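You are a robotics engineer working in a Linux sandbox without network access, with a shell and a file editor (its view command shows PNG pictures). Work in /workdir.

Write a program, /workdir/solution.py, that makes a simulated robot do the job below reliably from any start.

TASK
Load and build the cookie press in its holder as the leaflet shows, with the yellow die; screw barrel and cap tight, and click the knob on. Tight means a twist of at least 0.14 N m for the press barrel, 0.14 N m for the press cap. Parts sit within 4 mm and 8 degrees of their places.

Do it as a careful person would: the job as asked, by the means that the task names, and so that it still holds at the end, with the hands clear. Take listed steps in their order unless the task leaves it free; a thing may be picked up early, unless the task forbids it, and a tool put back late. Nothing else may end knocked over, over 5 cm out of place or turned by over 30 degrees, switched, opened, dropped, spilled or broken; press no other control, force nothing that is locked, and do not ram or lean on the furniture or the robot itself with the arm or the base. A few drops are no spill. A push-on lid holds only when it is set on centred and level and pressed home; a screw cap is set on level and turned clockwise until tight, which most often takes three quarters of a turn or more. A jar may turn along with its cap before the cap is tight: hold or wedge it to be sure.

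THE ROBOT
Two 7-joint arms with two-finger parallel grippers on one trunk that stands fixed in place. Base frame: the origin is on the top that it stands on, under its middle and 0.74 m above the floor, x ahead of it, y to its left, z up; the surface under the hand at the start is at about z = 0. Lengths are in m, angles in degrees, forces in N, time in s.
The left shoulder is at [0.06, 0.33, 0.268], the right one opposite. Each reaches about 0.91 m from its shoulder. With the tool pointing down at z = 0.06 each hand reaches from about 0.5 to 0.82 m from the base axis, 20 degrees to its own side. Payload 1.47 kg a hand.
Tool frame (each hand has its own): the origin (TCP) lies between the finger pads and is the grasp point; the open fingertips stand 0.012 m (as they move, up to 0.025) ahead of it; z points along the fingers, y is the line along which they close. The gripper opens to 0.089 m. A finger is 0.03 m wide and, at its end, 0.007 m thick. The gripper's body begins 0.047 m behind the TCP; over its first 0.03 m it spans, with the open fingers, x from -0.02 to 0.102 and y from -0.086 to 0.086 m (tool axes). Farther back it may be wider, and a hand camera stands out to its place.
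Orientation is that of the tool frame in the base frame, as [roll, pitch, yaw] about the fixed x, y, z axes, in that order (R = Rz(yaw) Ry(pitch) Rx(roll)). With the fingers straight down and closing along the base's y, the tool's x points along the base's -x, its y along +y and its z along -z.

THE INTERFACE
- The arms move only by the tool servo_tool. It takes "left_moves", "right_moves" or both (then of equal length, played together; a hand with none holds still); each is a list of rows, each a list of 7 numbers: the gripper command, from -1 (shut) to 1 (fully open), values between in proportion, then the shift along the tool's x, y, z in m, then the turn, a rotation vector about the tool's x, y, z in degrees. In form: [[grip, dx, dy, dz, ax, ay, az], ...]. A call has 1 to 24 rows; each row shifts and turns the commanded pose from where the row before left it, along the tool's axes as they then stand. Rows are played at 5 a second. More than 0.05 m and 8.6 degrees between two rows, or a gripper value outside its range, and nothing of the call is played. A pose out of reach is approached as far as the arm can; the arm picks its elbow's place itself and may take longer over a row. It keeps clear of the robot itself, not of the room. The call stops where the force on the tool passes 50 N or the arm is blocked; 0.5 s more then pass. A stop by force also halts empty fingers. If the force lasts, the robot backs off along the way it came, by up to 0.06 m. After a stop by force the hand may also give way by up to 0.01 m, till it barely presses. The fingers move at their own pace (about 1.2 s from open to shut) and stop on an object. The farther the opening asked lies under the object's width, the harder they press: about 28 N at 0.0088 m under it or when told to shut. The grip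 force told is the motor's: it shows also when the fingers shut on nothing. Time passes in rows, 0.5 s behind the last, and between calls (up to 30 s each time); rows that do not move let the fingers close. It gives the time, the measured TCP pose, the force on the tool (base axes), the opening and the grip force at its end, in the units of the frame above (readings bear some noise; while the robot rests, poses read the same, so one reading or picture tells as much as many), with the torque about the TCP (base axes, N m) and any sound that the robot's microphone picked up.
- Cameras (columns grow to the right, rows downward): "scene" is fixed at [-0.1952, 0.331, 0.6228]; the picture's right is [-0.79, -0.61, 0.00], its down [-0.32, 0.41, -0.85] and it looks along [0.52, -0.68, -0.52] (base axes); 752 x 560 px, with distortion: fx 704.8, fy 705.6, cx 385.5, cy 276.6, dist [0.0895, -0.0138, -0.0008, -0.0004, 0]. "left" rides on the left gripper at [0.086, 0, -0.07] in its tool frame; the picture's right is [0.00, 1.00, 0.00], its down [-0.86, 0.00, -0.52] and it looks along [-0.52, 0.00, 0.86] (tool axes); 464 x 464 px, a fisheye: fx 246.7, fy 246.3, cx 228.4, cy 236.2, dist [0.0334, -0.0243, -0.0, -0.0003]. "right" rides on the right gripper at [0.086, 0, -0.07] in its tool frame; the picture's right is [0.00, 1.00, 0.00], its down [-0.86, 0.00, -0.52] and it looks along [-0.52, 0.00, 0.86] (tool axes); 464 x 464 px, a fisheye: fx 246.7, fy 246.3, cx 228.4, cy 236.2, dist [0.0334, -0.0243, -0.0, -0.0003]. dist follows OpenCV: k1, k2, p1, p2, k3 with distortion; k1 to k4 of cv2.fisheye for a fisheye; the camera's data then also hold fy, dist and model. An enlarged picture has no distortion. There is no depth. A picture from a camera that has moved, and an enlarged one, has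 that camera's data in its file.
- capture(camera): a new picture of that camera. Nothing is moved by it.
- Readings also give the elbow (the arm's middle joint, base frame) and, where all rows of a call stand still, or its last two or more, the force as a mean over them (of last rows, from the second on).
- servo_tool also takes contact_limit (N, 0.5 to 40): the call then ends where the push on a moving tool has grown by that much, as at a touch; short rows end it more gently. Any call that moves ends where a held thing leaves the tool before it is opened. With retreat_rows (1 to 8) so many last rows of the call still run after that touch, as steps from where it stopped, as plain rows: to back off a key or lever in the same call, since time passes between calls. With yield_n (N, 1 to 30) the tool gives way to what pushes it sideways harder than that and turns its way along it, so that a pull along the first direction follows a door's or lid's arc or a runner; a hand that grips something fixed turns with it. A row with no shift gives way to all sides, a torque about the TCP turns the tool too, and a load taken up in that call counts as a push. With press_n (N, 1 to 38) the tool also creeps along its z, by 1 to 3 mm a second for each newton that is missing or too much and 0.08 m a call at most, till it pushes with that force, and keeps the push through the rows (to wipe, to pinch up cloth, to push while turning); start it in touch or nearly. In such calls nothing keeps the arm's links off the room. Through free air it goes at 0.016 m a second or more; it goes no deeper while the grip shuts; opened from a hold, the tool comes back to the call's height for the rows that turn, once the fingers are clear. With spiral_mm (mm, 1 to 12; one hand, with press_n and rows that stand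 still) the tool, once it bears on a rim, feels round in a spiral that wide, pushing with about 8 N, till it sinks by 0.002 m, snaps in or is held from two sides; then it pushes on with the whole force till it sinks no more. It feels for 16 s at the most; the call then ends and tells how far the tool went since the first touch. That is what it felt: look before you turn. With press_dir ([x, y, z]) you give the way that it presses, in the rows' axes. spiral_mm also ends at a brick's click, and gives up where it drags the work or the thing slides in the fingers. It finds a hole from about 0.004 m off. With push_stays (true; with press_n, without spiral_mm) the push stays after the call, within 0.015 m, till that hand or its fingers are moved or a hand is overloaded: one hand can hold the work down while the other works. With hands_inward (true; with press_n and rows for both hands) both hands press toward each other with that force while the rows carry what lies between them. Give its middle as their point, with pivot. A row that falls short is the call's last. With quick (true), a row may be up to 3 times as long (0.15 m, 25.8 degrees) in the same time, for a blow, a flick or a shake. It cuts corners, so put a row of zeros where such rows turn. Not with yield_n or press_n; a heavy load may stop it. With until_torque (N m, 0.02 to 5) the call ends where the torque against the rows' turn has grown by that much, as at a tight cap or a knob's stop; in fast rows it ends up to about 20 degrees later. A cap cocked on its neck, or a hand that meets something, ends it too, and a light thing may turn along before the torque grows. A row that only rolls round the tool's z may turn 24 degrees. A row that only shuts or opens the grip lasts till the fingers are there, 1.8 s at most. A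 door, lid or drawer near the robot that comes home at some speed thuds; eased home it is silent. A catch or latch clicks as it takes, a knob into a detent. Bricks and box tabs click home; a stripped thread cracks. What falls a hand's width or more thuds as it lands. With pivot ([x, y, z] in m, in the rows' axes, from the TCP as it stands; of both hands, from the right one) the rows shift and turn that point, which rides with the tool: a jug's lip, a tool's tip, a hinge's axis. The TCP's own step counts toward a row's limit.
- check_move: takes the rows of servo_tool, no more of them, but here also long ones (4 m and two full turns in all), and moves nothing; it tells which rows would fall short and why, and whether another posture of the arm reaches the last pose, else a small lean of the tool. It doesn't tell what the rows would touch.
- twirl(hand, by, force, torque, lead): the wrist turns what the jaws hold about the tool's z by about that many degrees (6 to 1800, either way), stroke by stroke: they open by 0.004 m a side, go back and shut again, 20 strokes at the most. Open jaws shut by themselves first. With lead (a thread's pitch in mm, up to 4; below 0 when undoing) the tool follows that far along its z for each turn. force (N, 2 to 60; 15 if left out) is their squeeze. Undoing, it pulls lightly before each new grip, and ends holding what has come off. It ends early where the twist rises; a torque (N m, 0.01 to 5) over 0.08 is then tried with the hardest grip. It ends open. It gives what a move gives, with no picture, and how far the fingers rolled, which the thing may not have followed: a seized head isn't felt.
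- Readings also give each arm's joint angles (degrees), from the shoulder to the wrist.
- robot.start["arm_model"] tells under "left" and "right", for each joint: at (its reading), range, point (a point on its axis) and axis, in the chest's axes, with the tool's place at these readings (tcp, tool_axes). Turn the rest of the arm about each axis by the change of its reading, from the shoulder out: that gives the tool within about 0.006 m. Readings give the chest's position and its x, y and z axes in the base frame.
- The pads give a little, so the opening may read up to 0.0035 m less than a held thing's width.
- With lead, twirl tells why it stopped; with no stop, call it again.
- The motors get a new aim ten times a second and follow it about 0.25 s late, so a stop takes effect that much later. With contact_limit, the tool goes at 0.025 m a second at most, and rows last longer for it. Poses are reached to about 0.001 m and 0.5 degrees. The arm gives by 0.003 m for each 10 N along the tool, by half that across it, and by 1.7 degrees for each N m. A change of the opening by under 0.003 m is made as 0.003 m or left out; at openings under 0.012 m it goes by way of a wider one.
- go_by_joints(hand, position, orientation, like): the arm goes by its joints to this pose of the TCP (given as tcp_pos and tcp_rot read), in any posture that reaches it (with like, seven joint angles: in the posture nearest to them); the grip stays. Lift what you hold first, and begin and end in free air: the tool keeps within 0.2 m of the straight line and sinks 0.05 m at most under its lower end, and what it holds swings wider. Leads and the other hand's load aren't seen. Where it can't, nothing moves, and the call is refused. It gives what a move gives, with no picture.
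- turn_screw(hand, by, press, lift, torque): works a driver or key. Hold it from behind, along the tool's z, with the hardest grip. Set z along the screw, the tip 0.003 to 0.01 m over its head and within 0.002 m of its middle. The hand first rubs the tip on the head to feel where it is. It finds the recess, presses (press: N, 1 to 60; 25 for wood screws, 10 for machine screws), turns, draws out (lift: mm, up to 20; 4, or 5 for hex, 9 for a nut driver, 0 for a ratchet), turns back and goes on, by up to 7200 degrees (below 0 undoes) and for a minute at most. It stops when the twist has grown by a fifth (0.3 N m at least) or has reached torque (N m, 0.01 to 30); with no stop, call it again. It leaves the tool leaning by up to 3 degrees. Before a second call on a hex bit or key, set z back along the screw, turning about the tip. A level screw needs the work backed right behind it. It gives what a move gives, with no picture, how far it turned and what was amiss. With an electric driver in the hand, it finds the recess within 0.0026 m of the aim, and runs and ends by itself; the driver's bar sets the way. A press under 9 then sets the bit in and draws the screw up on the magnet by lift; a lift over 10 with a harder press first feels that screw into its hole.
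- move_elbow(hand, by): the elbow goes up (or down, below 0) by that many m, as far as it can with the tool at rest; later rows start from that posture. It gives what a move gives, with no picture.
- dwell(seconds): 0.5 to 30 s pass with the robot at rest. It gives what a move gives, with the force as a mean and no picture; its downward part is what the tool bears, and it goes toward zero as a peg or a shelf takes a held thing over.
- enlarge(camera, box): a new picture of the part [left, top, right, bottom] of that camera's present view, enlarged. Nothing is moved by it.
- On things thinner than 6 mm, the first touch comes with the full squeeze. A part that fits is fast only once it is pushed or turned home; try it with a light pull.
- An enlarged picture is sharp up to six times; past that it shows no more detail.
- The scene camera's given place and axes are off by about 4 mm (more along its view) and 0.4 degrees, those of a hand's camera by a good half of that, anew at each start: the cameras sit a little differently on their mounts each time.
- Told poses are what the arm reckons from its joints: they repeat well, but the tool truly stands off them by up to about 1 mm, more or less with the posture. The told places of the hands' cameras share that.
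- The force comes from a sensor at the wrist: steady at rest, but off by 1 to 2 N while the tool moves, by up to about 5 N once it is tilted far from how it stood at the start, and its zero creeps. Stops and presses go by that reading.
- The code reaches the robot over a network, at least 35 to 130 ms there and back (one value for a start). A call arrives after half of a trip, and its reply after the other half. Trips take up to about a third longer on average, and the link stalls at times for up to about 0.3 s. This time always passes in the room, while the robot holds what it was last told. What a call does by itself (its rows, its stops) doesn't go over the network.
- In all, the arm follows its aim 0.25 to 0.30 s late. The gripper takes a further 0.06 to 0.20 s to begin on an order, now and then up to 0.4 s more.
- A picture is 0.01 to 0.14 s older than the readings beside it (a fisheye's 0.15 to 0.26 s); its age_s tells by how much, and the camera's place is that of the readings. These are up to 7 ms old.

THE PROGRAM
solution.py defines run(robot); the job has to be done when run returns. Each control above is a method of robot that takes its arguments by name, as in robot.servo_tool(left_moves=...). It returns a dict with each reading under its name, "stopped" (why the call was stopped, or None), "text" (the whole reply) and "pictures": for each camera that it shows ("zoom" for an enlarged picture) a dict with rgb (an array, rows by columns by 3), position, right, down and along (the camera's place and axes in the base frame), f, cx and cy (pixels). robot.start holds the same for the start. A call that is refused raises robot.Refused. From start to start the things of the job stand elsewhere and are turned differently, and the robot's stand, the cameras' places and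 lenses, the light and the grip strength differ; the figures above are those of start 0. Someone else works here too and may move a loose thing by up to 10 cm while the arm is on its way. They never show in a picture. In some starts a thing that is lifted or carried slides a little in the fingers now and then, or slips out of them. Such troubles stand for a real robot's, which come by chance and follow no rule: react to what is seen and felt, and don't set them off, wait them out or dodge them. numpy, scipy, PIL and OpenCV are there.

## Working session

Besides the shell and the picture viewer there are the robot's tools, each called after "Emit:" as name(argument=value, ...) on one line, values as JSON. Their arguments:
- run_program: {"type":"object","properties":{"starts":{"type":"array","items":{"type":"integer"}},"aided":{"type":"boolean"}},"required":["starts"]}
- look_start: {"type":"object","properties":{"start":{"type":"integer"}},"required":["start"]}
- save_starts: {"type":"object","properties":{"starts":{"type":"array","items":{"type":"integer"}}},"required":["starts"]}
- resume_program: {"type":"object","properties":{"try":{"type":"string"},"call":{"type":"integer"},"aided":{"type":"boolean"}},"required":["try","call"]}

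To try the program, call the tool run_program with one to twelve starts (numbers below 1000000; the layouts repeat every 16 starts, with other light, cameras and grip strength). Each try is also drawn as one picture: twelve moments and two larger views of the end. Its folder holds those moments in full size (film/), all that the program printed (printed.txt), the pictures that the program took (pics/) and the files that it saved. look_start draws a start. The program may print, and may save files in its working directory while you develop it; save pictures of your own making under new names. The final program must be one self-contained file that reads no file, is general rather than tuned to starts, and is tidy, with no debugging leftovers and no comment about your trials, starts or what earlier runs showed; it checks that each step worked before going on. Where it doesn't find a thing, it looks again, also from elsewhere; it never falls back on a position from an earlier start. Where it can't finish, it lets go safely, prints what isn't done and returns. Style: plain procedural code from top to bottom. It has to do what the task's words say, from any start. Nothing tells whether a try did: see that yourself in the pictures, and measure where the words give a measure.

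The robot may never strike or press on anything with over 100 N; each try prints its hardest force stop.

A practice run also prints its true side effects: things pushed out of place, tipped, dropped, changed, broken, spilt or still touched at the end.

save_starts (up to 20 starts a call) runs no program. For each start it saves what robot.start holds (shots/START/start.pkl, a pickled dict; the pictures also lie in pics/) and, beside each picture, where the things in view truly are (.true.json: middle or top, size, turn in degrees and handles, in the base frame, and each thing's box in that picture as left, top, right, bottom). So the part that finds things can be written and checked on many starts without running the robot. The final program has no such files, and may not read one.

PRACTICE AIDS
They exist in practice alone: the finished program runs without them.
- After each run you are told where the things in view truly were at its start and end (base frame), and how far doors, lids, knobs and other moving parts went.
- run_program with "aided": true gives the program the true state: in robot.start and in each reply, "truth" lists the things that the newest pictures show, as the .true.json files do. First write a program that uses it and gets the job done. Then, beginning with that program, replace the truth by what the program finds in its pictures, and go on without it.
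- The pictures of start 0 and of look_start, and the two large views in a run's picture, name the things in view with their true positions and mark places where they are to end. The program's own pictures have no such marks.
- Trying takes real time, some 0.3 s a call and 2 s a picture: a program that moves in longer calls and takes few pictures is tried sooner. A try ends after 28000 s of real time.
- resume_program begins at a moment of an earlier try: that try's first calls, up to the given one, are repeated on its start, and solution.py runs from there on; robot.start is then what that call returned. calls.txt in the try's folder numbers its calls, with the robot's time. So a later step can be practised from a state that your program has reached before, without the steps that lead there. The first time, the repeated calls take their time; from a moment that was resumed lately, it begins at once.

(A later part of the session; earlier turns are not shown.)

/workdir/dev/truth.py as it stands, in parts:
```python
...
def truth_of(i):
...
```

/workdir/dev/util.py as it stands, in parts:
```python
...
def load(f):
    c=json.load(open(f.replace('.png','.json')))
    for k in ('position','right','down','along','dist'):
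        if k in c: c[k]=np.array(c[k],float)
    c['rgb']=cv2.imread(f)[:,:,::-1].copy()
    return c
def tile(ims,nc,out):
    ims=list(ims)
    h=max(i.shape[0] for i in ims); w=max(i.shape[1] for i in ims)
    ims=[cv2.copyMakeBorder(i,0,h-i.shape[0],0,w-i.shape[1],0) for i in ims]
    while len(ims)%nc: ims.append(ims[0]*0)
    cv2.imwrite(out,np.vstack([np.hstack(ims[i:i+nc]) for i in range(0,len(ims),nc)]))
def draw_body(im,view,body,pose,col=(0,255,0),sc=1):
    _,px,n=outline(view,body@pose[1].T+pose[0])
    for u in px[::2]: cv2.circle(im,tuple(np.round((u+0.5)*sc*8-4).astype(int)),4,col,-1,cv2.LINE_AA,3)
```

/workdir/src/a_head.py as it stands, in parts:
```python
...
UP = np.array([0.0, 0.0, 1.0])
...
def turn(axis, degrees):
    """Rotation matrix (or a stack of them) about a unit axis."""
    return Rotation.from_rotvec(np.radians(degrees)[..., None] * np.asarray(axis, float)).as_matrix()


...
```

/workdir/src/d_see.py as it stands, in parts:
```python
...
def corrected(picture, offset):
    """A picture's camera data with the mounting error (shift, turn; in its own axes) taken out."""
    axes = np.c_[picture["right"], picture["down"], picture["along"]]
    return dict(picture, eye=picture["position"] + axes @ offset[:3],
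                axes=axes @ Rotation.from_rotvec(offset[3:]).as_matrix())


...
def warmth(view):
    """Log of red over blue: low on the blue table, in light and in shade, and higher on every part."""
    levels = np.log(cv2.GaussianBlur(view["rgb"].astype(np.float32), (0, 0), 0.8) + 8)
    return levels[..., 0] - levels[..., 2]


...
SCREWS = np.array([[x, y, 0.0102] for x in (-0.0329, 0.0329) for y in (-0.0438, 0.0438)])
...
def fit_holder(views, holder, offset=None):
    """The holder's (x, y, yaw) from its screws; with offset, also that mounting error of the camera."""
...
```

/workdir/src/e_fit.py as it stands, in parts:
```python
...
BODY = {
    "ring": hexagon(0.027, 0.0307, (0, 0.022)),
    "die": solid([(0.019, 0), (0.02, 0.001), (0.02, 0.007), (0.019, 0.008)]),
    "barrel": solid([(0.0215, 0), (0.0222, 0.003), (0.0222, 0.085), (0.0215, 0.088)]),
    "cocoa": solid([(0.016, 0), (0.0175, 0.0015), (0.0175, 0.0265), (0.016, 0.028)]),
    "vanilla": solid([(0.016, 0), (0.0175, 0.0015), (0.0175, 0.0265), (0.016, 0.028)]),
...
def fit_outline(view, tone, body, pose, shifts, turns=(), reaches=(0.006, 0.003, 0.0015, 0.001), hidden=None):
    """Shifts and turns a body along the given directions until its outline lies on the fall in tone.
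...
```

```bash
cd /workdir; ls; ls src dev runs; wc -l src/* dev/*; cat src/a_head.py src/b_arm.py
```

```text
dev
pics
runs
shots
solution.py
src
start0
v
dev:
base.py
body.py
e1.py
e2.py
e3.py
e4.py
e4b.py
kin.py
mont.py
t.py
truth.py
util.py

runs:
002_start0
003_start0
004_start9
005_start2
006_start9
007_start9

src:
a_head.py
b_arm.py
c_move.py
d_see.py
e_fit.py
   58 src/a_head.py
  172 src/b_arm.py
  115 src/c_move.py
  104 src/d_see.py
   81 src/e_fit.py
   41 dev/base.py
   37 dev/body.py
   21 dev/e1.py
   38 dev/e2.py
   26 dev/e3.py
   13 dev/e4.py
   29 dev/e4b.py
   31 dev/kin.py
   12 dev/mont.py
   16 dev/t.py
   24 dev/truth.py
   16 dev/util.py
  834 total
"""Loads and builds the cookie press in its holder.

The parts are found in the hand cameras' pictures and fitted in the leaflet's order. One hand, the
builder, fits them all from straight above. A part that it can't take that way (it lies on its side,
or stands too near the wall or the robot) is first set upright on a free spot.
Lengths are in m, angles in degrees, forces in N.
"""
import cv2
import numpy as np
from scipy import ndimage
from scipy.optimize import least_squares
from scipy.spatial.transform import Rotation

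HANDS = ("left", "right")
UP = np.array([0.0, 0.0, 1.0])
FULL_OPENING = 0.089
FOLDED = np.array([0.0, 0.0, 0.0, 180.0, 0.0, 0.0, 0.0])

# The arm's links as capsules (link, from, to, radius), measured from its foot in the posture FOLDED.
LINKS = [
    (0, (0, 0, 0.0), (0, 0, 0.15), 0.052),
    (1, (0, 0, 0.19), (0, 0, 0.267), 0.052),
    (2, (0, 0.075, 0.267), (0, 0.075, 0.37), 0.052),
    (2, (0, 0.035, 0.395), (0, 0, 0.42), 0.05),
    (3, (0, 0, 0.46), (0.01, 0.03, 0.51), 0.05),
    (3, (0.03, 0.025, 0.54), (0.0525, 0.015, 0.56), 0.052),
    (4, (0.0525, -0.08, 0.56), (0.12, -0.06, 0.49), 0.055),
    (4, (0.13, -0.01, 0.46), (0.13, 0, 0.39), 0.047),
    (5, (0.13, -0.02, 0.35), (0.13, -0.055, 0.30), 0.036),
    (5, (0.13, -0.058, 0.26), (0.13, -0.06, 0.2185), 0.04),
    (6, (0.13, 0, 0.2185), (0.206, 0, 0.215), 0.044),
    (6, (0.17, 0, 0.19), (0.206, 0, 0.15), 0.042),
]
# The mast between the arms as balls (x, y, z, radius).
MAST = [(0, 0, 0.02, 0.055), (0, 0, 0.065, 0.045), (0.035, 0, 0.11, 0.04), (-0.06, 0, 0.11, 0.045)] + [
    (0, 0, z, 0.03) for z in np.arange(0.11, 0.9, 0.04)]

# What the program knows so far: the robot, its last readings and the things on the table.
S = {}


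def turn(axis, degrees):
    """Rotation matrix (or a stack of them) about a unit axis."""
    return Rotation.from_rotvec(np.radians(degrees)[..., None] * np.asarray(axis, float)).as_matrix()


def unit(vector):
    return vector / np.linalg.norm(vector, axis=-1, keepdims=True)


def angle_between(a, b):
    return np.degrees(np.arccos(np.clip(np.sum(unit(a) * unit(b), axis=-1), -1, 1)))


def tool_axes(yaw, lean=0.0):
    """The tool pointing down with its camera toward yaw; a lean above 0 lowers the camera."""
    return turn(UP, yaw) @ turn([0, 1, 0], lean) @ np.diag([1.0, -1.0, -1.0])


# ---------------------------------------------------------------- the arms' geometry

def link_frames(points, axes, change):
    """How each link is turned and shifted by a change of the joint angles (one change a row)."""
    R = np.tile(np.eye(3), (len(change), 1, 1))
    t = np.zeros((len(change), 3))
    frames = [(R, t)]
    for i in range(7):
        pivot = R @ points[i] + t
        R = R @ turn(axes[i], change[:, i])
        t = pivot - R @ points[i]
        frames.append((R, t))
    return frames


def learn_arm(hand):
    """Restates the robot's arm model in the posture FOLDED and covers the links with balls."""
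    start = S["robot"].start
    model = start["arm_model"][hand]
    points = np.array(model["point"]) + start["chest position"]
    axes = unit(np.array(model["axis"]))
    frames = [(R[0], t[0]) for R, t in link_frames(points, axes, (FOLDED - model["at"])[None])]
    R, t = frames[7]
    arm = {"points": np.array([Ri @ p + ti for (Ri, ti), p in zip(frames, points)]),
           "axes": np.array([Ri @ a for (Ri, _), a in zip(frames, axes)]),
           "tcp": R @ (np.array(model["tcp"]) + start["chest position"]) + t,
           "tool": R @ Rotation.from_matrix(np.array(model["tool_axes"]).T).as_matrix(),
           "range": np.array(model["range"])}
    arm["foot"] = arm["points"][0] * [1, 1, 0]
    balls = []
    for link, a, b, radius in LINKS:
        count = int(np.linalg.norm(np.subtract(a, b)) / 0.045) + 2
        balls += [(link, *(arm["foot"] + p), radius) for p in np.linspace(a, b, count)]
    arm["balls"] = np.array(balls)
    return arm


def forward(hand, q):
    """TCP places, tool axes and link frames for a stack of postures."""
    arm = S["arm"][hand]
    frames = link_frames(arm["points"], arm["axes"], np.atleast_2d(q) - FOLDED)
    R, t = frames[7]
    return R @ arm["tcp"] + t, R @ arm["tool"], frames


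def inverse(hand, p, R, q, joints=range(7), rounds=10):
    """Postures near q that reach the poses (p, R) by the given joints, and which of them are sound."""
    arm, joints, q = S["arm"][hand], list(joints), np.array(q, float)
    for _ in range(rounds):
        tcp, tool, frames = forward(hand, q)
        error = np.c_[p - tcp, 0.3 * Rotation.from_matrix(R @ tool.transpose(0, 2, 1)).as_rotvec()]
        axes = np.stack([frames[i][0] @ arm["axes"][i] for i in joints], 1)
        points = np.stack([frames[i][0] @ arm["points"][i] + frames[i][1] for i in joints], 1)
        J = np.concatenate([np.cross(axes, tcp[:, None] - points), 0.3 * axes], 2)
        step = (J @ np.linalg.solve(J.transpose(0, 2, 1) @ J + 2e-5 * np.eye(6), error[..., None]))[..., 0]
        q[:, joints] += np.degrees(step / np.maximum(1, np.abs(step).max(1, keepdims=True) / 0.5))
    q[:, 6] = (q[:, 6] + 180) % 360 - 180
    low, high = arm["range"][:, 0] + [8, 8, 8, 42, 8, 8, 8], arm["range"][:, 1] - [8, 8, 8, 3, 8, 8, 8]
    return q, (np.linalg.norm(error, axis=1) < 0.001) & np.all((q > low) & (q < high), axis=1)


def postures(hand, p, R, swivels=(0, -25, 25, -50, 50, -80, 80)):
    """Postures with the elbow up or swung aside for each pose: (index of the pose, posture)."""
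    arm = S["arm"][hand]
    index = np.repeat(np.arange(len(R)), len(swivels))
    p, R = np.broadcast_to(p, (len(R), 3))[index], R[index]
    wrist = p - 0.25 * R[:, :, 2] - arm["foot"]
    bearing = np.degrees(np.arctan2(wrist[:, 1], wrist[:, 0]))
    roll = (bearing - np.degrees(np.arctan2(R[:, 0, 1], -R[:, 1, 1])) + 180) % 360 - 180
    sense = np.sign(arm["axes"][0, 2])
    q = np.tile([0.0, 0, 0, 135, 0, 45, 0], (len(index), 1))
    q[:, 2] = np.tile(swivels, len(index) // len(swivels))
    q[:, 0], q[:, 6] = sense * bearing - q[:, 2], sense * roll
    q, sound = inverse(hand, p, R, q, joints=(0, 1, 3, 4, 5, 6), rounds=14)
    return index[sound], q[sound]


def tip_reach(opening):
    """How far the fingertips stand ahead of the TCP: they swing on links of 55 mm."""
    return np.sqrt(0.055 ** 2 - (opening / 2 - 0.009) ** 2) - 0.030


def hand_balls(opening):
    """The gripper as balls (x, y, z, radius) in the tool frame; the first 18 are the fingers' ends."""
    tip, y = tip_reach(opening), opening / 2
    sides = (-1, 1)
    balls = [(x, s * (y + r - 0.0005), tip - back, r) for s in sides for x in (-0.0115, 0, 0.0115)
             for back, r in ((0.0035, 0.004), (0.012, 0.0045), (0.023, 0.0055))]
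    for s in sides:
        balls += [(x, s * (y + 0.008), tip - 0.036, 0.009) for x in (-0.008, 0.008)]
        balls += [(0, s * (y + 0.017), tip - 0.048, 0.013), (0, s * (y + 0.026), tip - 0.062, 0.015),
                  (0, s * 0.033, -0.068, 0.021), (0, s * 0.026, -0.097, 0.03), (0, s * 0.042, -0.14, 0.014),
                  (-0.037, s * 0.01, -0.11, 0.02)]
    balls += [(0, 0, -0.068, 0.022), (0, 0, -0.13, 0.04), (0.086, 0, -0.074, 0.022), (0.058, 0, -0.097, 0.012)]
    return np.array(balls)


def arm_balls(hand, frames):
    balls = S["arm"][hand]["balls"]
    links = balls[:, 0].astype(int)
    centres = np.stack([frames[k][0] @ p + frames[k][1] for k, p in zip(links, balls[:, 1:4])], 1)
    return centres, balls[:, 4], links


def robot_balls(hand):
    """An arm and its gripper as they stand now, as balls in the base frame."""
    tcp, tool, frames = forward(hand, S["now"][hand + "_joint angles"])
    centres, radii, _ = arm_balls(hand, frames)
    gripper = hand_balls(S["now"][hand + "_width"])
    return np.r_[np.c_[centres[0], radii], np.c_[gripper[:, :3] @ tool[0].T + tcp[0], gripper[:, 3]]]


def gap_to_balls(centres, radii, others, other_radii):
    square = (np.sum(centres ** 2, -1)[..., None] + np.sum(others ** 2, -1)[..., None, :]
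              - 2 * centres @ np.swapaxes(others, -1, -2))
    return (np.sqrt(np.maximum(square, 0)) - radii[:, None] - other_radii).min(axis=(1, 2))


def gap_to_room(centres, radii):
    """Least distance from the balls to the walls and the leaflets, each bounded by planes."""
    gap = np.full(len(centres), 1.0)
    for planes in S["walls"] + S["leaflets"]:
        gap = np.minimum(gap, ((centres @ planes[:, :3].T - planes[:, 3]).max(2) - radii).min(1))
    return gap


def gap_to_posts(centres, radii, posts):
    """Least distance from the balls to upright cylinders (x, y, radius, height)."""
    gap = np.full(len(centres), 1.0)
    for x, y, radius, height in posts:
        aside = np.hypot(centres[..., 0] - x, centres[..., 1] - y) - radius
        above = centres[..., 2] - height
        outside = np.hypot(np.maximum(aside, 0), np.maximum(above, 0)) + np.minimum(np.maximum(aside, above), 0)
        gap = np.minimum(gap, (outside - radii).min(1))
    return gap


def clearance(hand, q, balls, posts, floor=0.0):
    """Room to spare in each posture; balls are the gripper and its load. Below 0 is too close."""
    tcp, tool, frames = forward(hand, q)
    centres, radii, links = arm_balls(hand, frames)
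    gripper = np.einsum("nij,kj->nki", tool, balls[:, :3]) + tcp[:, None]
    end = np.concatenate([centres[:, links >= 5], gripper[:, 18:]], 1)
    end_radii = np.r_[radii[links >= 5], balls[18:, 3]]
    moving = np.concatenate([centres[:, links >= 2], gripper], 1)
    moving_radii = np.r_[radii[links >= 2], balls[:, 3]]
    other = robot_balls(HANDS[1 - HANDS.index(hand)])
    mast = np.array(MAST)
    gaps = [gap_to_room(centres[:, links >= 2], radii[links >= 2]) - 0.015,
            gap_to_room(gripper, balls[:, 3]) - 0.005,
            gap_to_posts(gripper, balls[:, 3], posts) - 0.002,
            gap_to_posts(centres[:, links >= 5], radii[links >= 5], posts) - 0.015,
            gap_to_balls(end, end_radii, centres[:, links <= 2], radii[links <= 2]) - 0.008,
            gap_to_balls(gripper[:, :18], balls[:18, 3], centres[:, links == 0], radii[links == 0]) - 0.012,
            gap_to_balls(moving, moving_radii, mast[:, :3], mast[:, 3]) - 0.008,
            gap_to_balls(moving, moving_radii, other[:, :3], other[:, 3]) - 0.012]
    if floor:
        gaps.append((gripper[..., 2] - balls[:, 3]).min(1) - floor)
    else:
        body = len(hand_balls(0.0))
        gaps.append((gripper[:, 18:body, 2] - balls[18:body, 3]).min(1) - 0.005)
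    return np.min(gaps, axis=0)


def wedge(middle, back, width):
    """A leaflet on its stand, as planes (normal, offset), from the middle of its front edge."""
    side = np.cross(UP, back)
    face = -0.892 * back + 0.452 * UP
    return np.array([[*face, face @ middle], [*UP, 0.268], [*side, side @ middle + width / 2],
                     [*-side, -side @ middle + width / 2], [*back, back @ middle + 0.2]])
```

```bash
cd /workdir; cat src/c_move.py src/d_see.py src/e_fit.py
```

```text
# ---------------------------------------------------------------- moving

def call(control, **arguments):
    """Calls one of the robot's controls and keeps its readings."""
    reply = getattr(S["robot"], control)(**arguments)
    if "left_tcp_pos" in reply:
        S["now"] = reply
    return reply


def tool_pose(hand):
    angles = S["now"][hand + "_tcp_rot"]
    return np.array(S["now"][hand + "_tcp_pos"]), Rotation.from_euler("xyz", angles, degrees=True).as_matrix()


def posture(hand):
    return np.array(S["now"][hand + "_joint angles"])


def opening(hand):
    return S["now"][hand + "_width"]


def play(hand, steps, **options):
    """Plays steps (shift, turn) with the present grip; returns why it was stopped, or None."""
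    rows = [[S["grip"][hand]] + [float(x) for x in step] for step in steps]
    for first in range(0, len(rows), 24):
        reply = call("servo_tool", **{hand + "_moves": rows[first:first + 24]}, **options)
        if reply["stopped"]:
            return reply["stopped"]
    return None


def set_grip(hand, width, rows=1):
    S["grip"][hand] = float(np.clip(2 * width / FULL_OPENING - 1, -1, 1))
    play(hand, np.zeros((rows, 6)))


def straight_steps(hand, p, R, pace):
    p0, R0 = tool_pose(hand)
    swing = Rotation.from_matrix(R0.T @ R).as_rotvec(degrees=True)
    count = int(max(np.linalg.norm(p - p0) / pace, np.linalg.norm(swing) / 8)) + 1
    axes = R0 @ Rotation.from_rotvec(np.arange(count)[:, None] * swing / count, degrees=True).as_matrix()
    return [np.r_[Ri.T @ (p - p0), swing] / count for Ri in axes]


def move(hand, p, R=None, pace=0.025, **options):
    """Moves the tool along a straight line; returns why it was stopped, or None."""
    return play(hand, straight_steps(hand, p, tool_pose(hand)[1] if R is None else R, pace), **options)


def align(hand, p, R):
    """Moves the tool to a near pose and takes out what error is left."""
    for _ in range(4):
        p0, R0 = tool_pose(hand)
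        if np.linalg.norm(p - p0) < 0.0003 and Rotation.from_matrix(R0.T @ R).magnitude() < 0.005:
            break
        if move(hand, p, R):
            break


def route_clearance(hand, corners, balls, posts, floor):
    """Least clearance along routes given by their corner postures, shaped (route, corner, joint)."""
    share = np.linspace(0, 1, 26)[1:, None]
    q = corners[:, :-1, None] * (1 - share) + corners[:, 1:, None] * share
    return clearance(hand, q.reshape(-1, 7), balls, posts, floor).reshape(len(corners), -1).min(1)


def find_route(hand, start, goal, balls, posts):
    """Corner postures of a clear way through joint space that keeps the hand high, or None."""
    tcp, tool, _ = forward(hand, [start, goal])
    lowest = (np.einsum("nj,kj->nk", tool[:, 2], balls[:, :3]) + tcp[:, 2:] - balls[:, 3]).min()
    floor = max(min(0.085, lowest - 0.006), 0.001)
    need = min(0.003, clearance(hand, [start, goal], balls, posts, floor).min() - 0.001)
    if route_clearance(hand, np.array([[start, goal]]), balls, posts, floor)[0] >= need:
        return [goal]
    limits = S["arm"][hand]["range"]
    for shares, spread in (([0.5], 8), ([0.5], 18), ([0.1, 0.9], 12), ([0.5], 30), ([0.1, 0.9], 22), ([0.2, 0.8], 35)):
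        vias = start + np.array(shares)[:, None] * (goal - start)
        vias = vias + S["random"].normal(size=(400, len(shares), 7)) * spread * [1, 1, 1, 1, 1, 1, 2.5]
        vias = np.clip(vias, limits[:, 0] + 8, limits[:, 1] - 8)
        vias = vias[clearance(hand, vias.reshape(-1, 7), balls, posts, floor).reshape(400, -1).min(1) > 0.01][:100]
        if len(vias):
            routes = np.concatenate([np.tile(start, (len(vias), 1, 1)), vias, np.tile(goal, (len(vias), 1, 1))], 1)
            length = np.linalg.norm(np.diff(routes, axis=1) * [1, 1, 1, 1, 1, 1, 0.4], axis=2).sum(1)
            length[route_clearance(hand, routes, balls, posts, floor) < need] = np.inf
            if np.isfinite(length.min()):
                return list(routes[np.argmin(length), 1:])
    return None


def travel(hand, goal, balls, posts):
    """Takes the arm to a posture through free air; tells whether it got there."""
    for _ in range(3):
        route = find_route(hand, posture(hand), np.asarray(goal, float), balls, posts)
        if route is None:
            return False
        try:
            for corner in route:
                start = posture(hand)
                count = int(np.max(np.abs(corner - start) / [35, 35, 35, 35, 45, 45, 170])) + 1
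                for q in np.linspace(start, corner, count + 1)[1:]:
                    tcp, tool, _ = forward(hand, q)
                    angles = Rotation.from_matrix(tool[0]).as_euler("xyz", degrees=True)
                    reply = call("go_by_joints", hand=hand, position=tcp[0].tolist(),
                                 orientation=angles.tolist(), like=q.tolist())
                    if reply["stopped"]:
                        print("Stopped on the way:", reply["stopped"])
                        return False
            return True
        except S["robot"].Refused as refusal:
            print("Refused:", refusal)
    return False


# ---------------------------------------------------------------- pictures

def corrected(picture, offset):
    """A picture's camera data with the mounting error (shift, turn; in its own axes) taken out."""
    axes = np.c_[picture["right"], picture["down"], picture["along"]]
    return dict(picture, eye=picture["position"] + axes @ offset[:3],
                axes=axes @ Rotation.from_rotvec(offset[3:]).as_matrix())


def project(view, points):
    """Pixels (column, row) of points in the base frame."""
    x, y, z = np.moveaxis((points - view["eye"]) @ view["axes"], -1, 0)
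    if view.get("model") == "fisheye":
        radius = np.maximum(np.hypot(x, y), 1e-9)
        angle = np.arctan2(radius, z)
        bent = np.minimum(angle, 1.3) ** 2
        scale = angle * (1 + sum(k * bent ** (i + 1) for i, k in enumerate(view["dist"]))) / radius
    else:
        scale = 1 / np.maximum(z, 1e-3)
    return np.stack([view["cx"] + view["f"] * x * scale, view["cy"] + view.get("fy", view["f"]) * y * scale], -1)


def sample(image, pixels):
    pixels = np.clip(pixels, -9, 9999).astype(np.float32)
    return cv2.remap(image, pixels[..., 0], pixels[..., 1], cv2.INTER_LINEAR)


def wide_view(hand):
    return corrected(call("capture", camera=hand)["pictures"][hand], S["offset"][hand])


def close_view(hand, point, radius):
    """An enlarged picture of the ball round a point, or None where the camera doesn't see it."""
    p, R = tool_pose(hand)
    view = dict(S["lens"][hand], eye=p + R @ S["lens"][hand]["eye"], axes=R @ S["lens"][hand]["axes"])
    half = radius / np.linalg.norm(point - view["eye"]) * view["f"]
    middle = project(view, point)
    if np.linalg.norm(middle - [view["cx"], view["cy"]]) > 210:
        return None
    box = np.clip(np.r_[middle - half, middle + half], 0, len(view["rgb"])).astype(int).tolist()
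    return corrected(call("enlarge", camera=hand, box=box)["pictures"]["zoom"], S["offset"][hand])


def learn_lens(hand):
    """A hand camera's lens, with its place and axes in the tool frame."""
    p, R = tool_pose(hand)
    view = corrected(S["robot"].start["pictures"][hand], np.zeros(6))
    return dict(view, eye=R.T @ (view["eye"] - p), axes=R.T @ view["axes"])


def warmth(view):
    """Log of red over blue: low on the blue table, in light and in shade, and higher on every part."""
    levels = np.log(cv2.GaussianBlur(view["rgb"].astype(np.float32), (0, 0), 0.8) + 8)
    return levels[..., 0] - levels[..., 2]


# ---------------------------------------------------------------- the holder

SCREWS = np.array([[x, y, 0.0102] for x in (-0.0329, 0.0329) for y in (-0.0438, 0.0438)])


def find_screws(view, holder):
    """Pixels of the holder's screw heads near where they are expected: [(which screw, pixel)]."""
    tone, found = warmth(view), []
    ticks = np.arange(-0.011, 0.011, 0.0002)
    patch = np.stack(np.meshgrid(ticks, ticks, [0.0], indexing="ij"), -1)[:, :, 0]
    away = np.linalg.norm(patch, axis=2)
    head, collar = away < 0.0035, (away > 0.0045) & (away < 0.006)
    template = (collar / collar.sum() - head / head.sum()).astype(np.float32)[20:-20, 20:-20]
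    for k, screw in enumerate(SCREWS @ turn(UP, holder[2]).T + [*holder[:2], 0]):
        score = cv2.filter2D(sample(tone, project(view, screw + patch)), -1, template) * (away < 0.007)
        centre = screw + patch[np.unravel_index(np.argmax(score), score.shape)]
        pixels = project(view, centre + patch)
        levels = sample(tone, pixels)
        wood = np.median(levels[collar])
        grey = (levels < wood - 0.5 * (wood - np.percentile(levels[head], 80))) & (away < 0.0055)
        inside = pixels[collar].min() > 0 and pixels[collar].max() < len(tone)
        if inside and score.max() > 0.4 and 0.85 < grey.sum() * 0.0002 ** 2 / (np.pi * 0.004 ** 2) < 1.12:
            found.append((k, project(view, centre + patch[grey].mean(0))))
    return found


def fit_holder(views, holder, offset=None):
    """The holder's (x, y, yaw) from its screws; with offset, also that mounting error of the camera."""
    seen = [(view, find_screws(view, holder)) for view in views]
    if sum(len(screws) for _, screws in seen) < (2 if offset is None else 8):
        return None

    def misfit(x):
        screws = SCREWS @ turn(UP, x[2]).T + [*x[:2], 0]
        errors = [] if offset is None else [x[3:6] * 60, x[6:] * 30]
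        for view, found in seen:
            view = view if offset is None else corrected(view, x[3:])
            errors += [(project(view, screws[k]) - pixel) * np.linalg.norm(screws[k] - view["eye"]) / view["f"] * 1000
                       for k, pixel in found]
        return np.concatenate(errors)

    guess = np.r_[holder, [] if offset is None else offset]
    fit = least_squares(misfit, guess, x_scale=np.r_[0.001, 0.001, 1, np.full(len(guess) - 3, 0.001)],
                        loss="soft_l1", f_scale=0.2)
    print('holder fit', [len(s) for _, s in seen], np.round(fit.x * np.r_[1000, 1000, 1, np.full(len(guess) - 3, 1000)], 2), 'rms', np.std(fit.fun).round(3))  # DEBUG
    return fit.x if np.median(np.abs(fit.fun)) < 0.5 else None


# ---------------------------------------------------------------- fitting a part's outline

def solid(profile):
    """Points of a round body, from its (radius, height) profile."""
    around = turn(UP, np.arange(0, 360, 6.0))[:, :, 0]
    return np.concatenate([radius * around + height * UP for radius, height in profile])


def hexagon(apothem, corner, heights):
    """Points of a six-sided prism with cut corners; its flats face along y."""
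    half = np.sqrt(corner ** 2 - apothem ** 2)
    return np.array([R @ [side * half, apothem, z] for R in turn(UP, np.arange(0, 360, 60.0))
                     for side in (-1, 1) for z in heights])


# Each part's convex body, standing on the origin.
BODY = {
    "ring": hexagon(0.027, 0.0307, (0, 0.022)),
    "die": solid([(0.019, 0), (0.02, 0.001), (0.02, 0.007), (0.019, 0.008)]),
    "barrel": solid([(0.0215, 0), (0.0222, 0.003), (0.0222, 0.085), (0.0215, 0.088)]),
    "cocoa": solid([(0.016, 0), (0.0175, 0.0015), (0.0175, 0.0265), (0.016, 0.028)]),
    "vanilla": solid([(0.016, 0), (0.0175, 0.0015), (0.0175, 0.0265), (0.016, 0.028)]),
    "piston": solid([(0.017, 0), (0.0185, 0.0015), (0.0185, 0.005), (0.0175, 0.006)]),
    "cap": solid([(0.0266, 0), (0.0266, 0.0152), (0.026, 0.016)]),
    "knob": solid([(0.011, 0), (0.016, 0.012), (0.016, 0.022), (0.014, 0.024)]),
}


def outline(view, points, count=120):
    """Points spread along a convex body's outline in a picture, with their pixels and outward normals."""
    pixels = project(view, points)
    ring = cv2.convexHull(pixels.astype(np.float32), returnPoints=False)[:, 0]
    ring = np.r_[ring, ring[0]]
    edges = np.diff(pixels[ring], axis=0)
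    length = np.r_[0, np.cumsum(np.linalg.norm(edges, axis=1))]
    at = (np.arange(count) + 0.5) / count * length[-1]
    k = np.searchsorted(length, at) - 1
    depth = (points[ring] - view["eye"]) @ view["axes"][:, 2]
    share = (at - length[k]) / (length[k + 1] - length[k])
    share = (share * depth[k] / (share * depth[k] + (1 - share) * depth[k + 1]))[:, None]
    spots = points[ring[k]] * (1 - share) + points[ring[k + 1]] * share
    return spots, project(view, spots), unit(edges[k])[:, ::-1] * [1, -1]


def fit_outline(view, tone, body, pose, shifts, turns=(), reaches=(0.006, 0.003, 0.0015, 0.001), hidden=None):
    """Shifts and turns a body along the given directions until its outline lies on the fall in tone.

    Returns the pose and the share of the outline in view that meets an edge.
    """
    p, R = pose
    middle = (body.min(0) + body.max(0)) / 2
    support = 0.0
    for reach in reaches:
        spots, pixels, normals = outline(view, body @ R.T + p)
        centre = p + R @ middle
        scale = np.linalg.norm(project(view, centre + 0.001 * view["axes"][:, 0]) - project(view, centre)) / 0.001
        steps = np.arange(-int(reach * scale) - 4, int(reach * scale) + 4.5, 0.5)
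        across = normals[:, None, None] * steps[:, None, None] + (normals[:, ::-1] * [1, -1])[:, None, None] * np.arange(-2, 3)[:, None]
        levels = sample(tone, (pixels[:, None, None] + across).reshape(len(pixels), -1, 2)).reshape(len(pixels), -1, 5).mean(2)
        fall = -ndimage.gaussian_filter1d(levels, 2.5, axis=1, order=1)
        best = np.argmax(fall * np.exp(-0.5 * (steps / (1.5 * steps[-1])) ** 2), axis=1)
        strength, miss = fall[np.arange(len(best)), best], steps[best] / scale
        seen = np.all((pixels > 3) & (pixels < np.array(tone.shape[::-1]) - 4), axis=1)
        if hidden is not None:
            seen &= sample(hidden, pixels[None])[0] == 0
        if seen.sum() < 20:
            return pose, 0.0
        motions = [np.broadcast_to(d, spots.shape) for d in shifts] + [np.cross(a, spots - centre) / 0.03 for a in turns]
        J = np.stack([np.sum((project(view, spots + 1e-4 * m) - pixels) * normals, 1) for m in motions], 1) / (1e-4 * scale)
        trust = seen * np.clip(strength / 0.015, 0, 1)
        change = np.zeros(len(motions))
        for width in reach * np.array([1, 0.5, 0.3, 0.2, 0.2, 0.2]):
            weight = trust / (1 + ((miss - J @ change) / width) ** 2) ** 2
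            change = np.linalg.solve((J.T * weight) @ J + 0.01 * np.eye(len(motions)), (J.T * weight) @ miss)
        support = np.mean(((np.abs(miss - J @ change) < max(0.0005, 1 / scale)) & (strength > 0.005))[seen])
        spin = sum((c / 0.03 * np.asarray(a) for c, a in zip(change[len(shifts):], turns)), np.zeros(3))
        R = Rotation.from_rotvec(spin).as_matrix() @ R
        p = centre + change[:len(shifts)] @ np.array(shifts) - R @ middle
    return (p, R), support
```

```bash
cd /workdir; cat dev/e4.py dev/e4b.py dev/truth.py dev/util.py dev/mont.py
```

```text
np.set_printoptions(precision=4,suppress=True,linewidth=170)
def setup(robot):
    S.clear(); S.update(robot=robot,now=robot.start,grip={h:1.0 for h in HANDS},offset={h:np.zeros(6) for h in HANDS},random=np.random.default_rng(0))
    S['arm']={h:learn_arm(h) for h in HANDS}; S['lens']={h:learn_lens(h) for h in HANDS}
    S['walls']=[np.array([[0,1,0,-0.54]])]; back=turn(UP,-4.)[:,0]
    S['leaflets']=[wedge(np.array([0.603,-0.125,0])-0.0965*back,back,0.42)]
def goto(h,p,R,posts=[]):
    balls=hand_balls(opening(h))
    k,q=postures(h,np.array(p),R[None]); cl=np.minimum(clearance(h,q,balls,posts),0.02)-np.abs(q[:,2])*1e-4
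    assert travel(h,q[np.argmax(cl)],balls,posts)
def st(h,tag=''):
    r=S['now']; print(tag,r['time_s'],r[h+'_tcp_pos'],r[h+'_tcp_rot'],'F',r[h+'_wrist_force'],'T',r[h+'_torque'],'w',r[h+'_width'],r[h+'_finger_force'],r['stopped'],{k:v for k,v in r.items() if not k.startswith(('left_','right_','chest','time','text','stopped','pictures','truth','left joints','right joints'))})
T=dict(ring=(0.434,0.063),die=(0.411,-0.203),cocoa=(0.443,-0.288),vanilla=(0.242,-0.164),piston=(0.295,-0.368),barrel=(0.433,-0.04),cap=(0.255,-0.092),knob=(0.339,-0.298))
import pickle
def run(robot):
    setup(robot); h='right'
    assert travel('left',[0,-30,0,130,0,80,0],hand_balls(0.089),[])
    H=np.array([0.3285,-0.1905,-0.36]); log=[]
    posts=[(*T['barrel'],0.023,0.088),(*T['piston'],0.01,0.07)]
    def look(n,c,rad,both=False):
        if both: log.append((n+'_early',close_view(h,c,rad),S['now']))
        call('dwell',seconds=1.0); log.append((n,close_view(h,c,rad),S['now']))
    for z in (0.125,0.2):
        for yaw in ((170,90,0,-90) if z<0.15 else (-90,0,90,170)):
            goto(h,[H[0],H[1],z],tool_axes(yaw),posts); look('holder',np.r_[H[:2],0.01],0.07,z<0.15)
    for n,rad,z in (('cap',.038,.008),('vanilla',.03,.014),('die',.03,.004),('knob',.026,.012),('piston',.048,.035),('ring',.042,.011)):
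        c=np.r_[T[n],z]
        for yaw,zz in ((-90,0.115),(90,0.115),(90,0.065)):
            if n=='piston': zz+=0.04
            if zz<0.11: move(h,np.r_[c[:2],zz])
            else: goto(h,[c[0],c[1],zz],tool_axes(yaw),posts)
            look(n,c,rad)
        move(h,np.r_[c[:2],0.125])
    pickle.dump(log,open('log.pkl','wb'))
    goto(h,[H[0],H[1],0.12],tool_axes(90),posts)
    set_grip(h,0.0); st(h)
    for tag,xy in (('pocket',H[:2]),('rim',H[:2]+[0.032,0]),('table',H[:2]+[0.0,-0.075])):
        move(h,np.r_[xy,0.06]); 
        move(h,np.r_[xy,0.02],pace=0.002,contact_limit=3); call('dwell',seconds=0.5); st(h,tag)
        move(h,np.r_[xy,0.06])
    for d in (0.0003,0.0003,0.0003,-0.0003,-0.0003,-0.0003,0.001,-0.001):
        play(h,[[d,0,0,0,0,0]]); print(d,tool_pose(h)[0])
import pickle,json,glob,sys,time
np.set_printoptions(precision=4,suppress=True,linewidth=170)
exec(open('/workdir/dev/util.py').read())
class Fake: pass
def truth_of(i):
    T={}
    for cam in ['scene','left','right']:
        for t in json.load(open(f'/workdir/shots/{i%16}/pics/000_{cam}.true.json'))['things']:
            T[(t['name'],tuple(t['centre']))]=t
    T=list(T.values()); out={}
    dies=[t for t in T if t['name']=='press die' and t['yaw']==-90 and t['tilt']==0]
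    blue=max(dies,key=lambda t:t['centre'][0])
    for t in T:
        n=t['name'].replace('press ','').replace(' dough','')
        if t in dies: n='blue' if t is blue else 'green'
        if n=='leaflet' and t['centre'][1]>0.1: n='leaflet2'
        while n in out: n+='_'
        out[n]=t
    sh=np.array(blue['centre'][:2])-[0.343,0.01]
    return out,sh
def fake(i):
    r=Fake(); r.start=pickle.load(open(f'/workdir/shots/{i}/start.pkl','rb'))
    S.clear(); S['robot']=r; S['now']=dict(r.start); S['arm']={h:learn_arm(h) for h in HANDS}
    return r
import json,glob
def load(f):
    c=json.load(open(f.replace('.png','.json')))
    for k in ('position','right','down','along','dist'):
        if k in c: c[k]=np.array(c[k],float)
    c['rgb']=cv2.imread(f)[:,:,::-1].copy()
    return c
def tile(ims,nc,out):
    ims=list(ims)
    h=max(i.shape[0] for i in ims); w=max(i.shape[1] for i in ims)
    ims=[cv2.copyMakeBorder(i,0,h-i.shape[0],0,w-i.shape[1],0) for i in ims]
    while len(ims)%nc: ims.append(ims[0]*0)
    cv2.imwrite(out,np.vstack([np.hstack(ims[i:i+nc]) for i in range(0,len(ims),nc)]))
def draw_body(im,view,body,pose,col=(0,255,0),sc=1):
    _,px,n=outline(view,body@pose[1].T+pose[0])
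    for u in px[::2]: cv2.circle(im,tuple(np.round((u+0.5)*sc*8-4).astype(int)),4,col,-1,cv2.LINE_AA,3)
import sys,cv2,numpy as np
out,nc,sz=sys.argv[1],int(sys.argv[2]),int(sys.argv[3])
ims=[]
for f in sys.argv[4:]:
    im=cv2.imread(f); s=sz/max(im.shape[:2])
    im=cv2.resize(im,None,fx=s,fy=s,interpolation=cv2.INTER_AREA if s<1 else cv2.INTER_CUBIC)
    cv2.putText(im,f.split('/')[-1].split('.')[0],(3,14),0,0.5,(255,0,255),1)
    ims.append(im)
h=max(i.shape[0] for i in ims); w=max(i.shape[1] for i in ims)
ims=[cv2.copyMakeBorder(i,0,h-i.shape[0],0,w-i.shape[1],0) for i in ims]
while len(ims)%nc: ims.append(ims[0]*0)
cv2.imwrite(out,np.vstack([np.hstack(ims[i:i+nc]) for i in range(0,len(ims),nc)]))
```

```bash
cd /workdir; sed -i 's/0.0102\] for x/0.0122] for x/' src/d_see.py; cat > dev/t.py <<'EOF'
exec(open('/workdir/dev/truth.py').read())
log=pickle.load(open('runs/007_start9/log.pkl','rb'))
print([n for n,_,_ in log])
H=np.array([0.3285,-0.1905,-0.36])
for tag in ('holder_early','holder'):
    views=[v for n,v,_ in log if n==tag]
    for z in (0.0112,0.0122,0.0132):
        SCREWS[:,2]=z
        print(tag,z); x=fit_holder(views,H,np.zeros(6))
SCREWS[:,2]=0.0122
views=[v for n,v,_ in log if n=='holder']
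x=fit_holder(views,H,np.zeros(6))
off=x[3:]
for v in views: fit_holder([corrected(v,off)],x[:3])
pickle.dump(x,open('v/cal9.pkl','wb'))
T,sh=truth_of(9)
for k,t in T.items(): print(k,t['centre'],t.get('size'),t['yaw'],t['tilt'])
EOF
cat src/[a-e]_*.py dev/t.py > /tmp/t.py; python3 /tmp/t.py
```

```text
['holder_early', 'holder', 'holder_early', 'holder', 'holder_early', 'holder', 'holder_early', 'holder', 'holder', 'holder', 'holder', 'holder', 'cap', 'cap', 'cap', 'vanilla', 'vanilla', 'vanilla', 'die', 'die', 'die', 'knob', 'knob', 'knob', 'piston', 'piston', 'piston', 'ring', 'ring', 'ring']
holder_early 0.0112
holder fit [4, 4, 4, 4] [ 328.54 -190.37   -0.3     1.06   -1.62   -2.24   -2.46    1.34    0.44] rms 0.141
holder_early 0.0122
holder fit [4, 4, 4, 4] [ 328.54 -190.37   -0.3     1.04   -1.12   -3.1    -2.57    1.4     0.48] rms 0.142
holder_early 0.0132
holder fit [4, 4, 4, 4] [ 328.54 -190.37   -0.3     1.04   -0.61   -3.94   -2.59    1.41    0.48] rms 0.143
holder 0.0112
holder fit [4, 4, 4, 4, 4, 4, 4, 4] [ 328.59 -190.33   -0.36    0.95   -1.63   -2.18   -2.3     1.81    1.14] rms 0.121
holder 0.0122
holder fit [4, 4, 4, 4, 4, 4, 4, 4] [ 328.59 -190.33   -0.36    0.94   -1.11   -3.03   -2.3     1.83    1.12] rms 0.123
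holder 0.0132
holder fit [4, 4, 4, 4, 4, 4, 4, 4] [ 328.59 -190.33   -0.36    0.94   -0.61   -3.89   -2.4     1.83    1.11] rms 0.124
holder fit [4, 4, 4, 4, 4, 4, 4, 4] [ 328.59 -190.33   -0.36    0.94   -1.11   -3.03   -2.3     1.83    1.12] rms 0.123
holder fit [4] [ 328.62 -190.36   -0.4 ] rms 0.039
holder fit [4] [ 328.55 -190.43   -0.37] rms 0.05
holder fit [4] [ 328.73 -190.26   -0.39] rms 0.102
holder fit [4] [ 328.4  -190.36   -0.32] rms 0.058
holder fit [4] [ 328.6  -190.34   -0.33] rms 0.045
holder fit [4] [ 328.58 -190.39   -0.34] rms 0.086
holder fit [4] [ 328.47 -190.18   -0.38] rms 0.057
holder fit [4] [ 328.81 -190.3    -0.37] rms 0.073
ring [0.434, 0.063, 0.011] [0.062, 0.054, 0.022] -131.0 0
die [0.411, -0.203, 0.004] [0.04, 0.04, 0.008] 7.0 0
cocoa [0.443, -0.288, 0.014] [0.035, 0.035, 0.028] 126.0 0
vanilla [0.242, -0.164, 0.014] [0.035, 0.035, 0.028] 93.0 0
piston [0.295, -0.368, 0.035] [0.037, 0.037, 0.07] -111.0 0
barrel [0.433, -0.04, 0.044] [0.045, 0.045, 0.088] -90.0 0
cap [0.255, -0.092, 0.008] [0.054, 0.054, 0.016] -177.0 0
knob [0.339, -0.298, 0.012] [0.032, 0.032, 0.024] -153.0 0
leaflet [0.603, -0.125, 0.133] [0.42, 0.193, 0.265] -94.0 0
blue [0.343, 0.01, 0.004] [0.04, 0.04, 0.008] -90.0 0
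round mould cup [0.408, 0.145, 0.015] [0.036, 0.036, 0.03] -90.0 0
green [0.258, 0.01, 0.004] [0.04, 0.04, 0.008] -90.0 0
hexagon mould cup [0.328, 0.145, 0.015] [0.037, 0.043, 0.03] -106.0 0
mould button [0.438, 0.23, 0.008] [0.024, 0.024, 0.016] -90.0 0
square mould cup [0.248, 0.153, 0.015] [0.037, 0.037, 0.03] -98.0 0
mould button_ [0.243, 0.212, 0.008] [0.024, 0.024, 0.016] -90.0 0
```

```bash
cd /workdir; cat > dev/t.py <<'EOF'
exec(open('/workdir/dev/truth.py').read())
log=pickle.load(open('runs/007_start9/log.pkl','rb'))
x=pickle.load(open('v/cal9.pkl','rb')); off=x[3:]
T,sh=truth_of(9); ims=[]
for n,v,r in log:
    if n.startswith('holder'): continue
    v=corrected(v,off); t=T[n]
    pose=(np.r_[t['centre'][:2],0.],turn(UP,float(t['yaw'])))
    tone=warmth(v)
    pose,sup=fit_outline(v,tone,BODY[n],pose,np.eye(3)[:2],[UP] if n=='ring' else [])
    print(n,r['right_tcp_pos'][2],r['right_tcp_rot'][2],(pose[0][:2]-t['centre'][:2])*1000,round(sup,2), Rotation.from_matrix(pose[1]).as_euler('xyz',degrees=True)[2].round(1))
    im=v['rgb'][:,:,::-1].copy(); draw_body(im,v,BODY[n],pose); ims.append(im)
tile(ims[:9],3,'v/a.png'); tile(ims[9:],3,'v/b.png')
EOF
cat src/[a-e]_*.py dev/t.py > /tmp/t.py; python3 /tmp/t.py
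```

```text
cap 0.1147 -89.7 [ 0.595  -1.1962] 0.72 -177.0
cap 0.1144 90.0 [0.5901 0.2134] 0.76 -177.0
cap 0.0656 90.0 [0.5785 0.3977] 0.88 -177.0
vanilla 0.1148 -90.0 [ 0.1581 -1.3293] 1.0 93.0
vanilla 0.1146 89.7 [ 0.4071 -0.2639] 1.0 93.0
vanilla 0.065 90.1 [ 0.4165 -0.5171] 0.82 93.0
die 0.1154 -90.0 [ 0.6675 -0.4581] 0.63 7.0
die 0.115 89.8 [ 0.6338 -0.5844] 0.74 7.0
die 0.0647 89.8 [ 0.5666 -0.0135] 0.91 7.0
knob 0.1149 -90.0 [ 0.838 -2.088] 0.31 -153.0
knob 0.1153 89.9 [1.3958 0.2089] 0.36 -153.0
knob 0.065 89.9 [1.1672 0.5923] 0.36 -153.0
piston 0.1552 -89.7 [0.5449 0.9247] 0.77 -111.0
piston 0.1547 90.0 [ 0.265 -0.245] 0.52 -111.0
piston 0.1056 90.0 [ 0.3904 -0.062 ] 0.48 -111.0
ring 0.1148 -90.0 [ 0.6226 -0.4616] 0.66 -132.1
ring 0.1147 90.0 [ 0.4641 -0.8041] 0.68 -132.0
ring 0.0653 90.0 [ 0.4692 -0.7914] 0.46 -132.0
```

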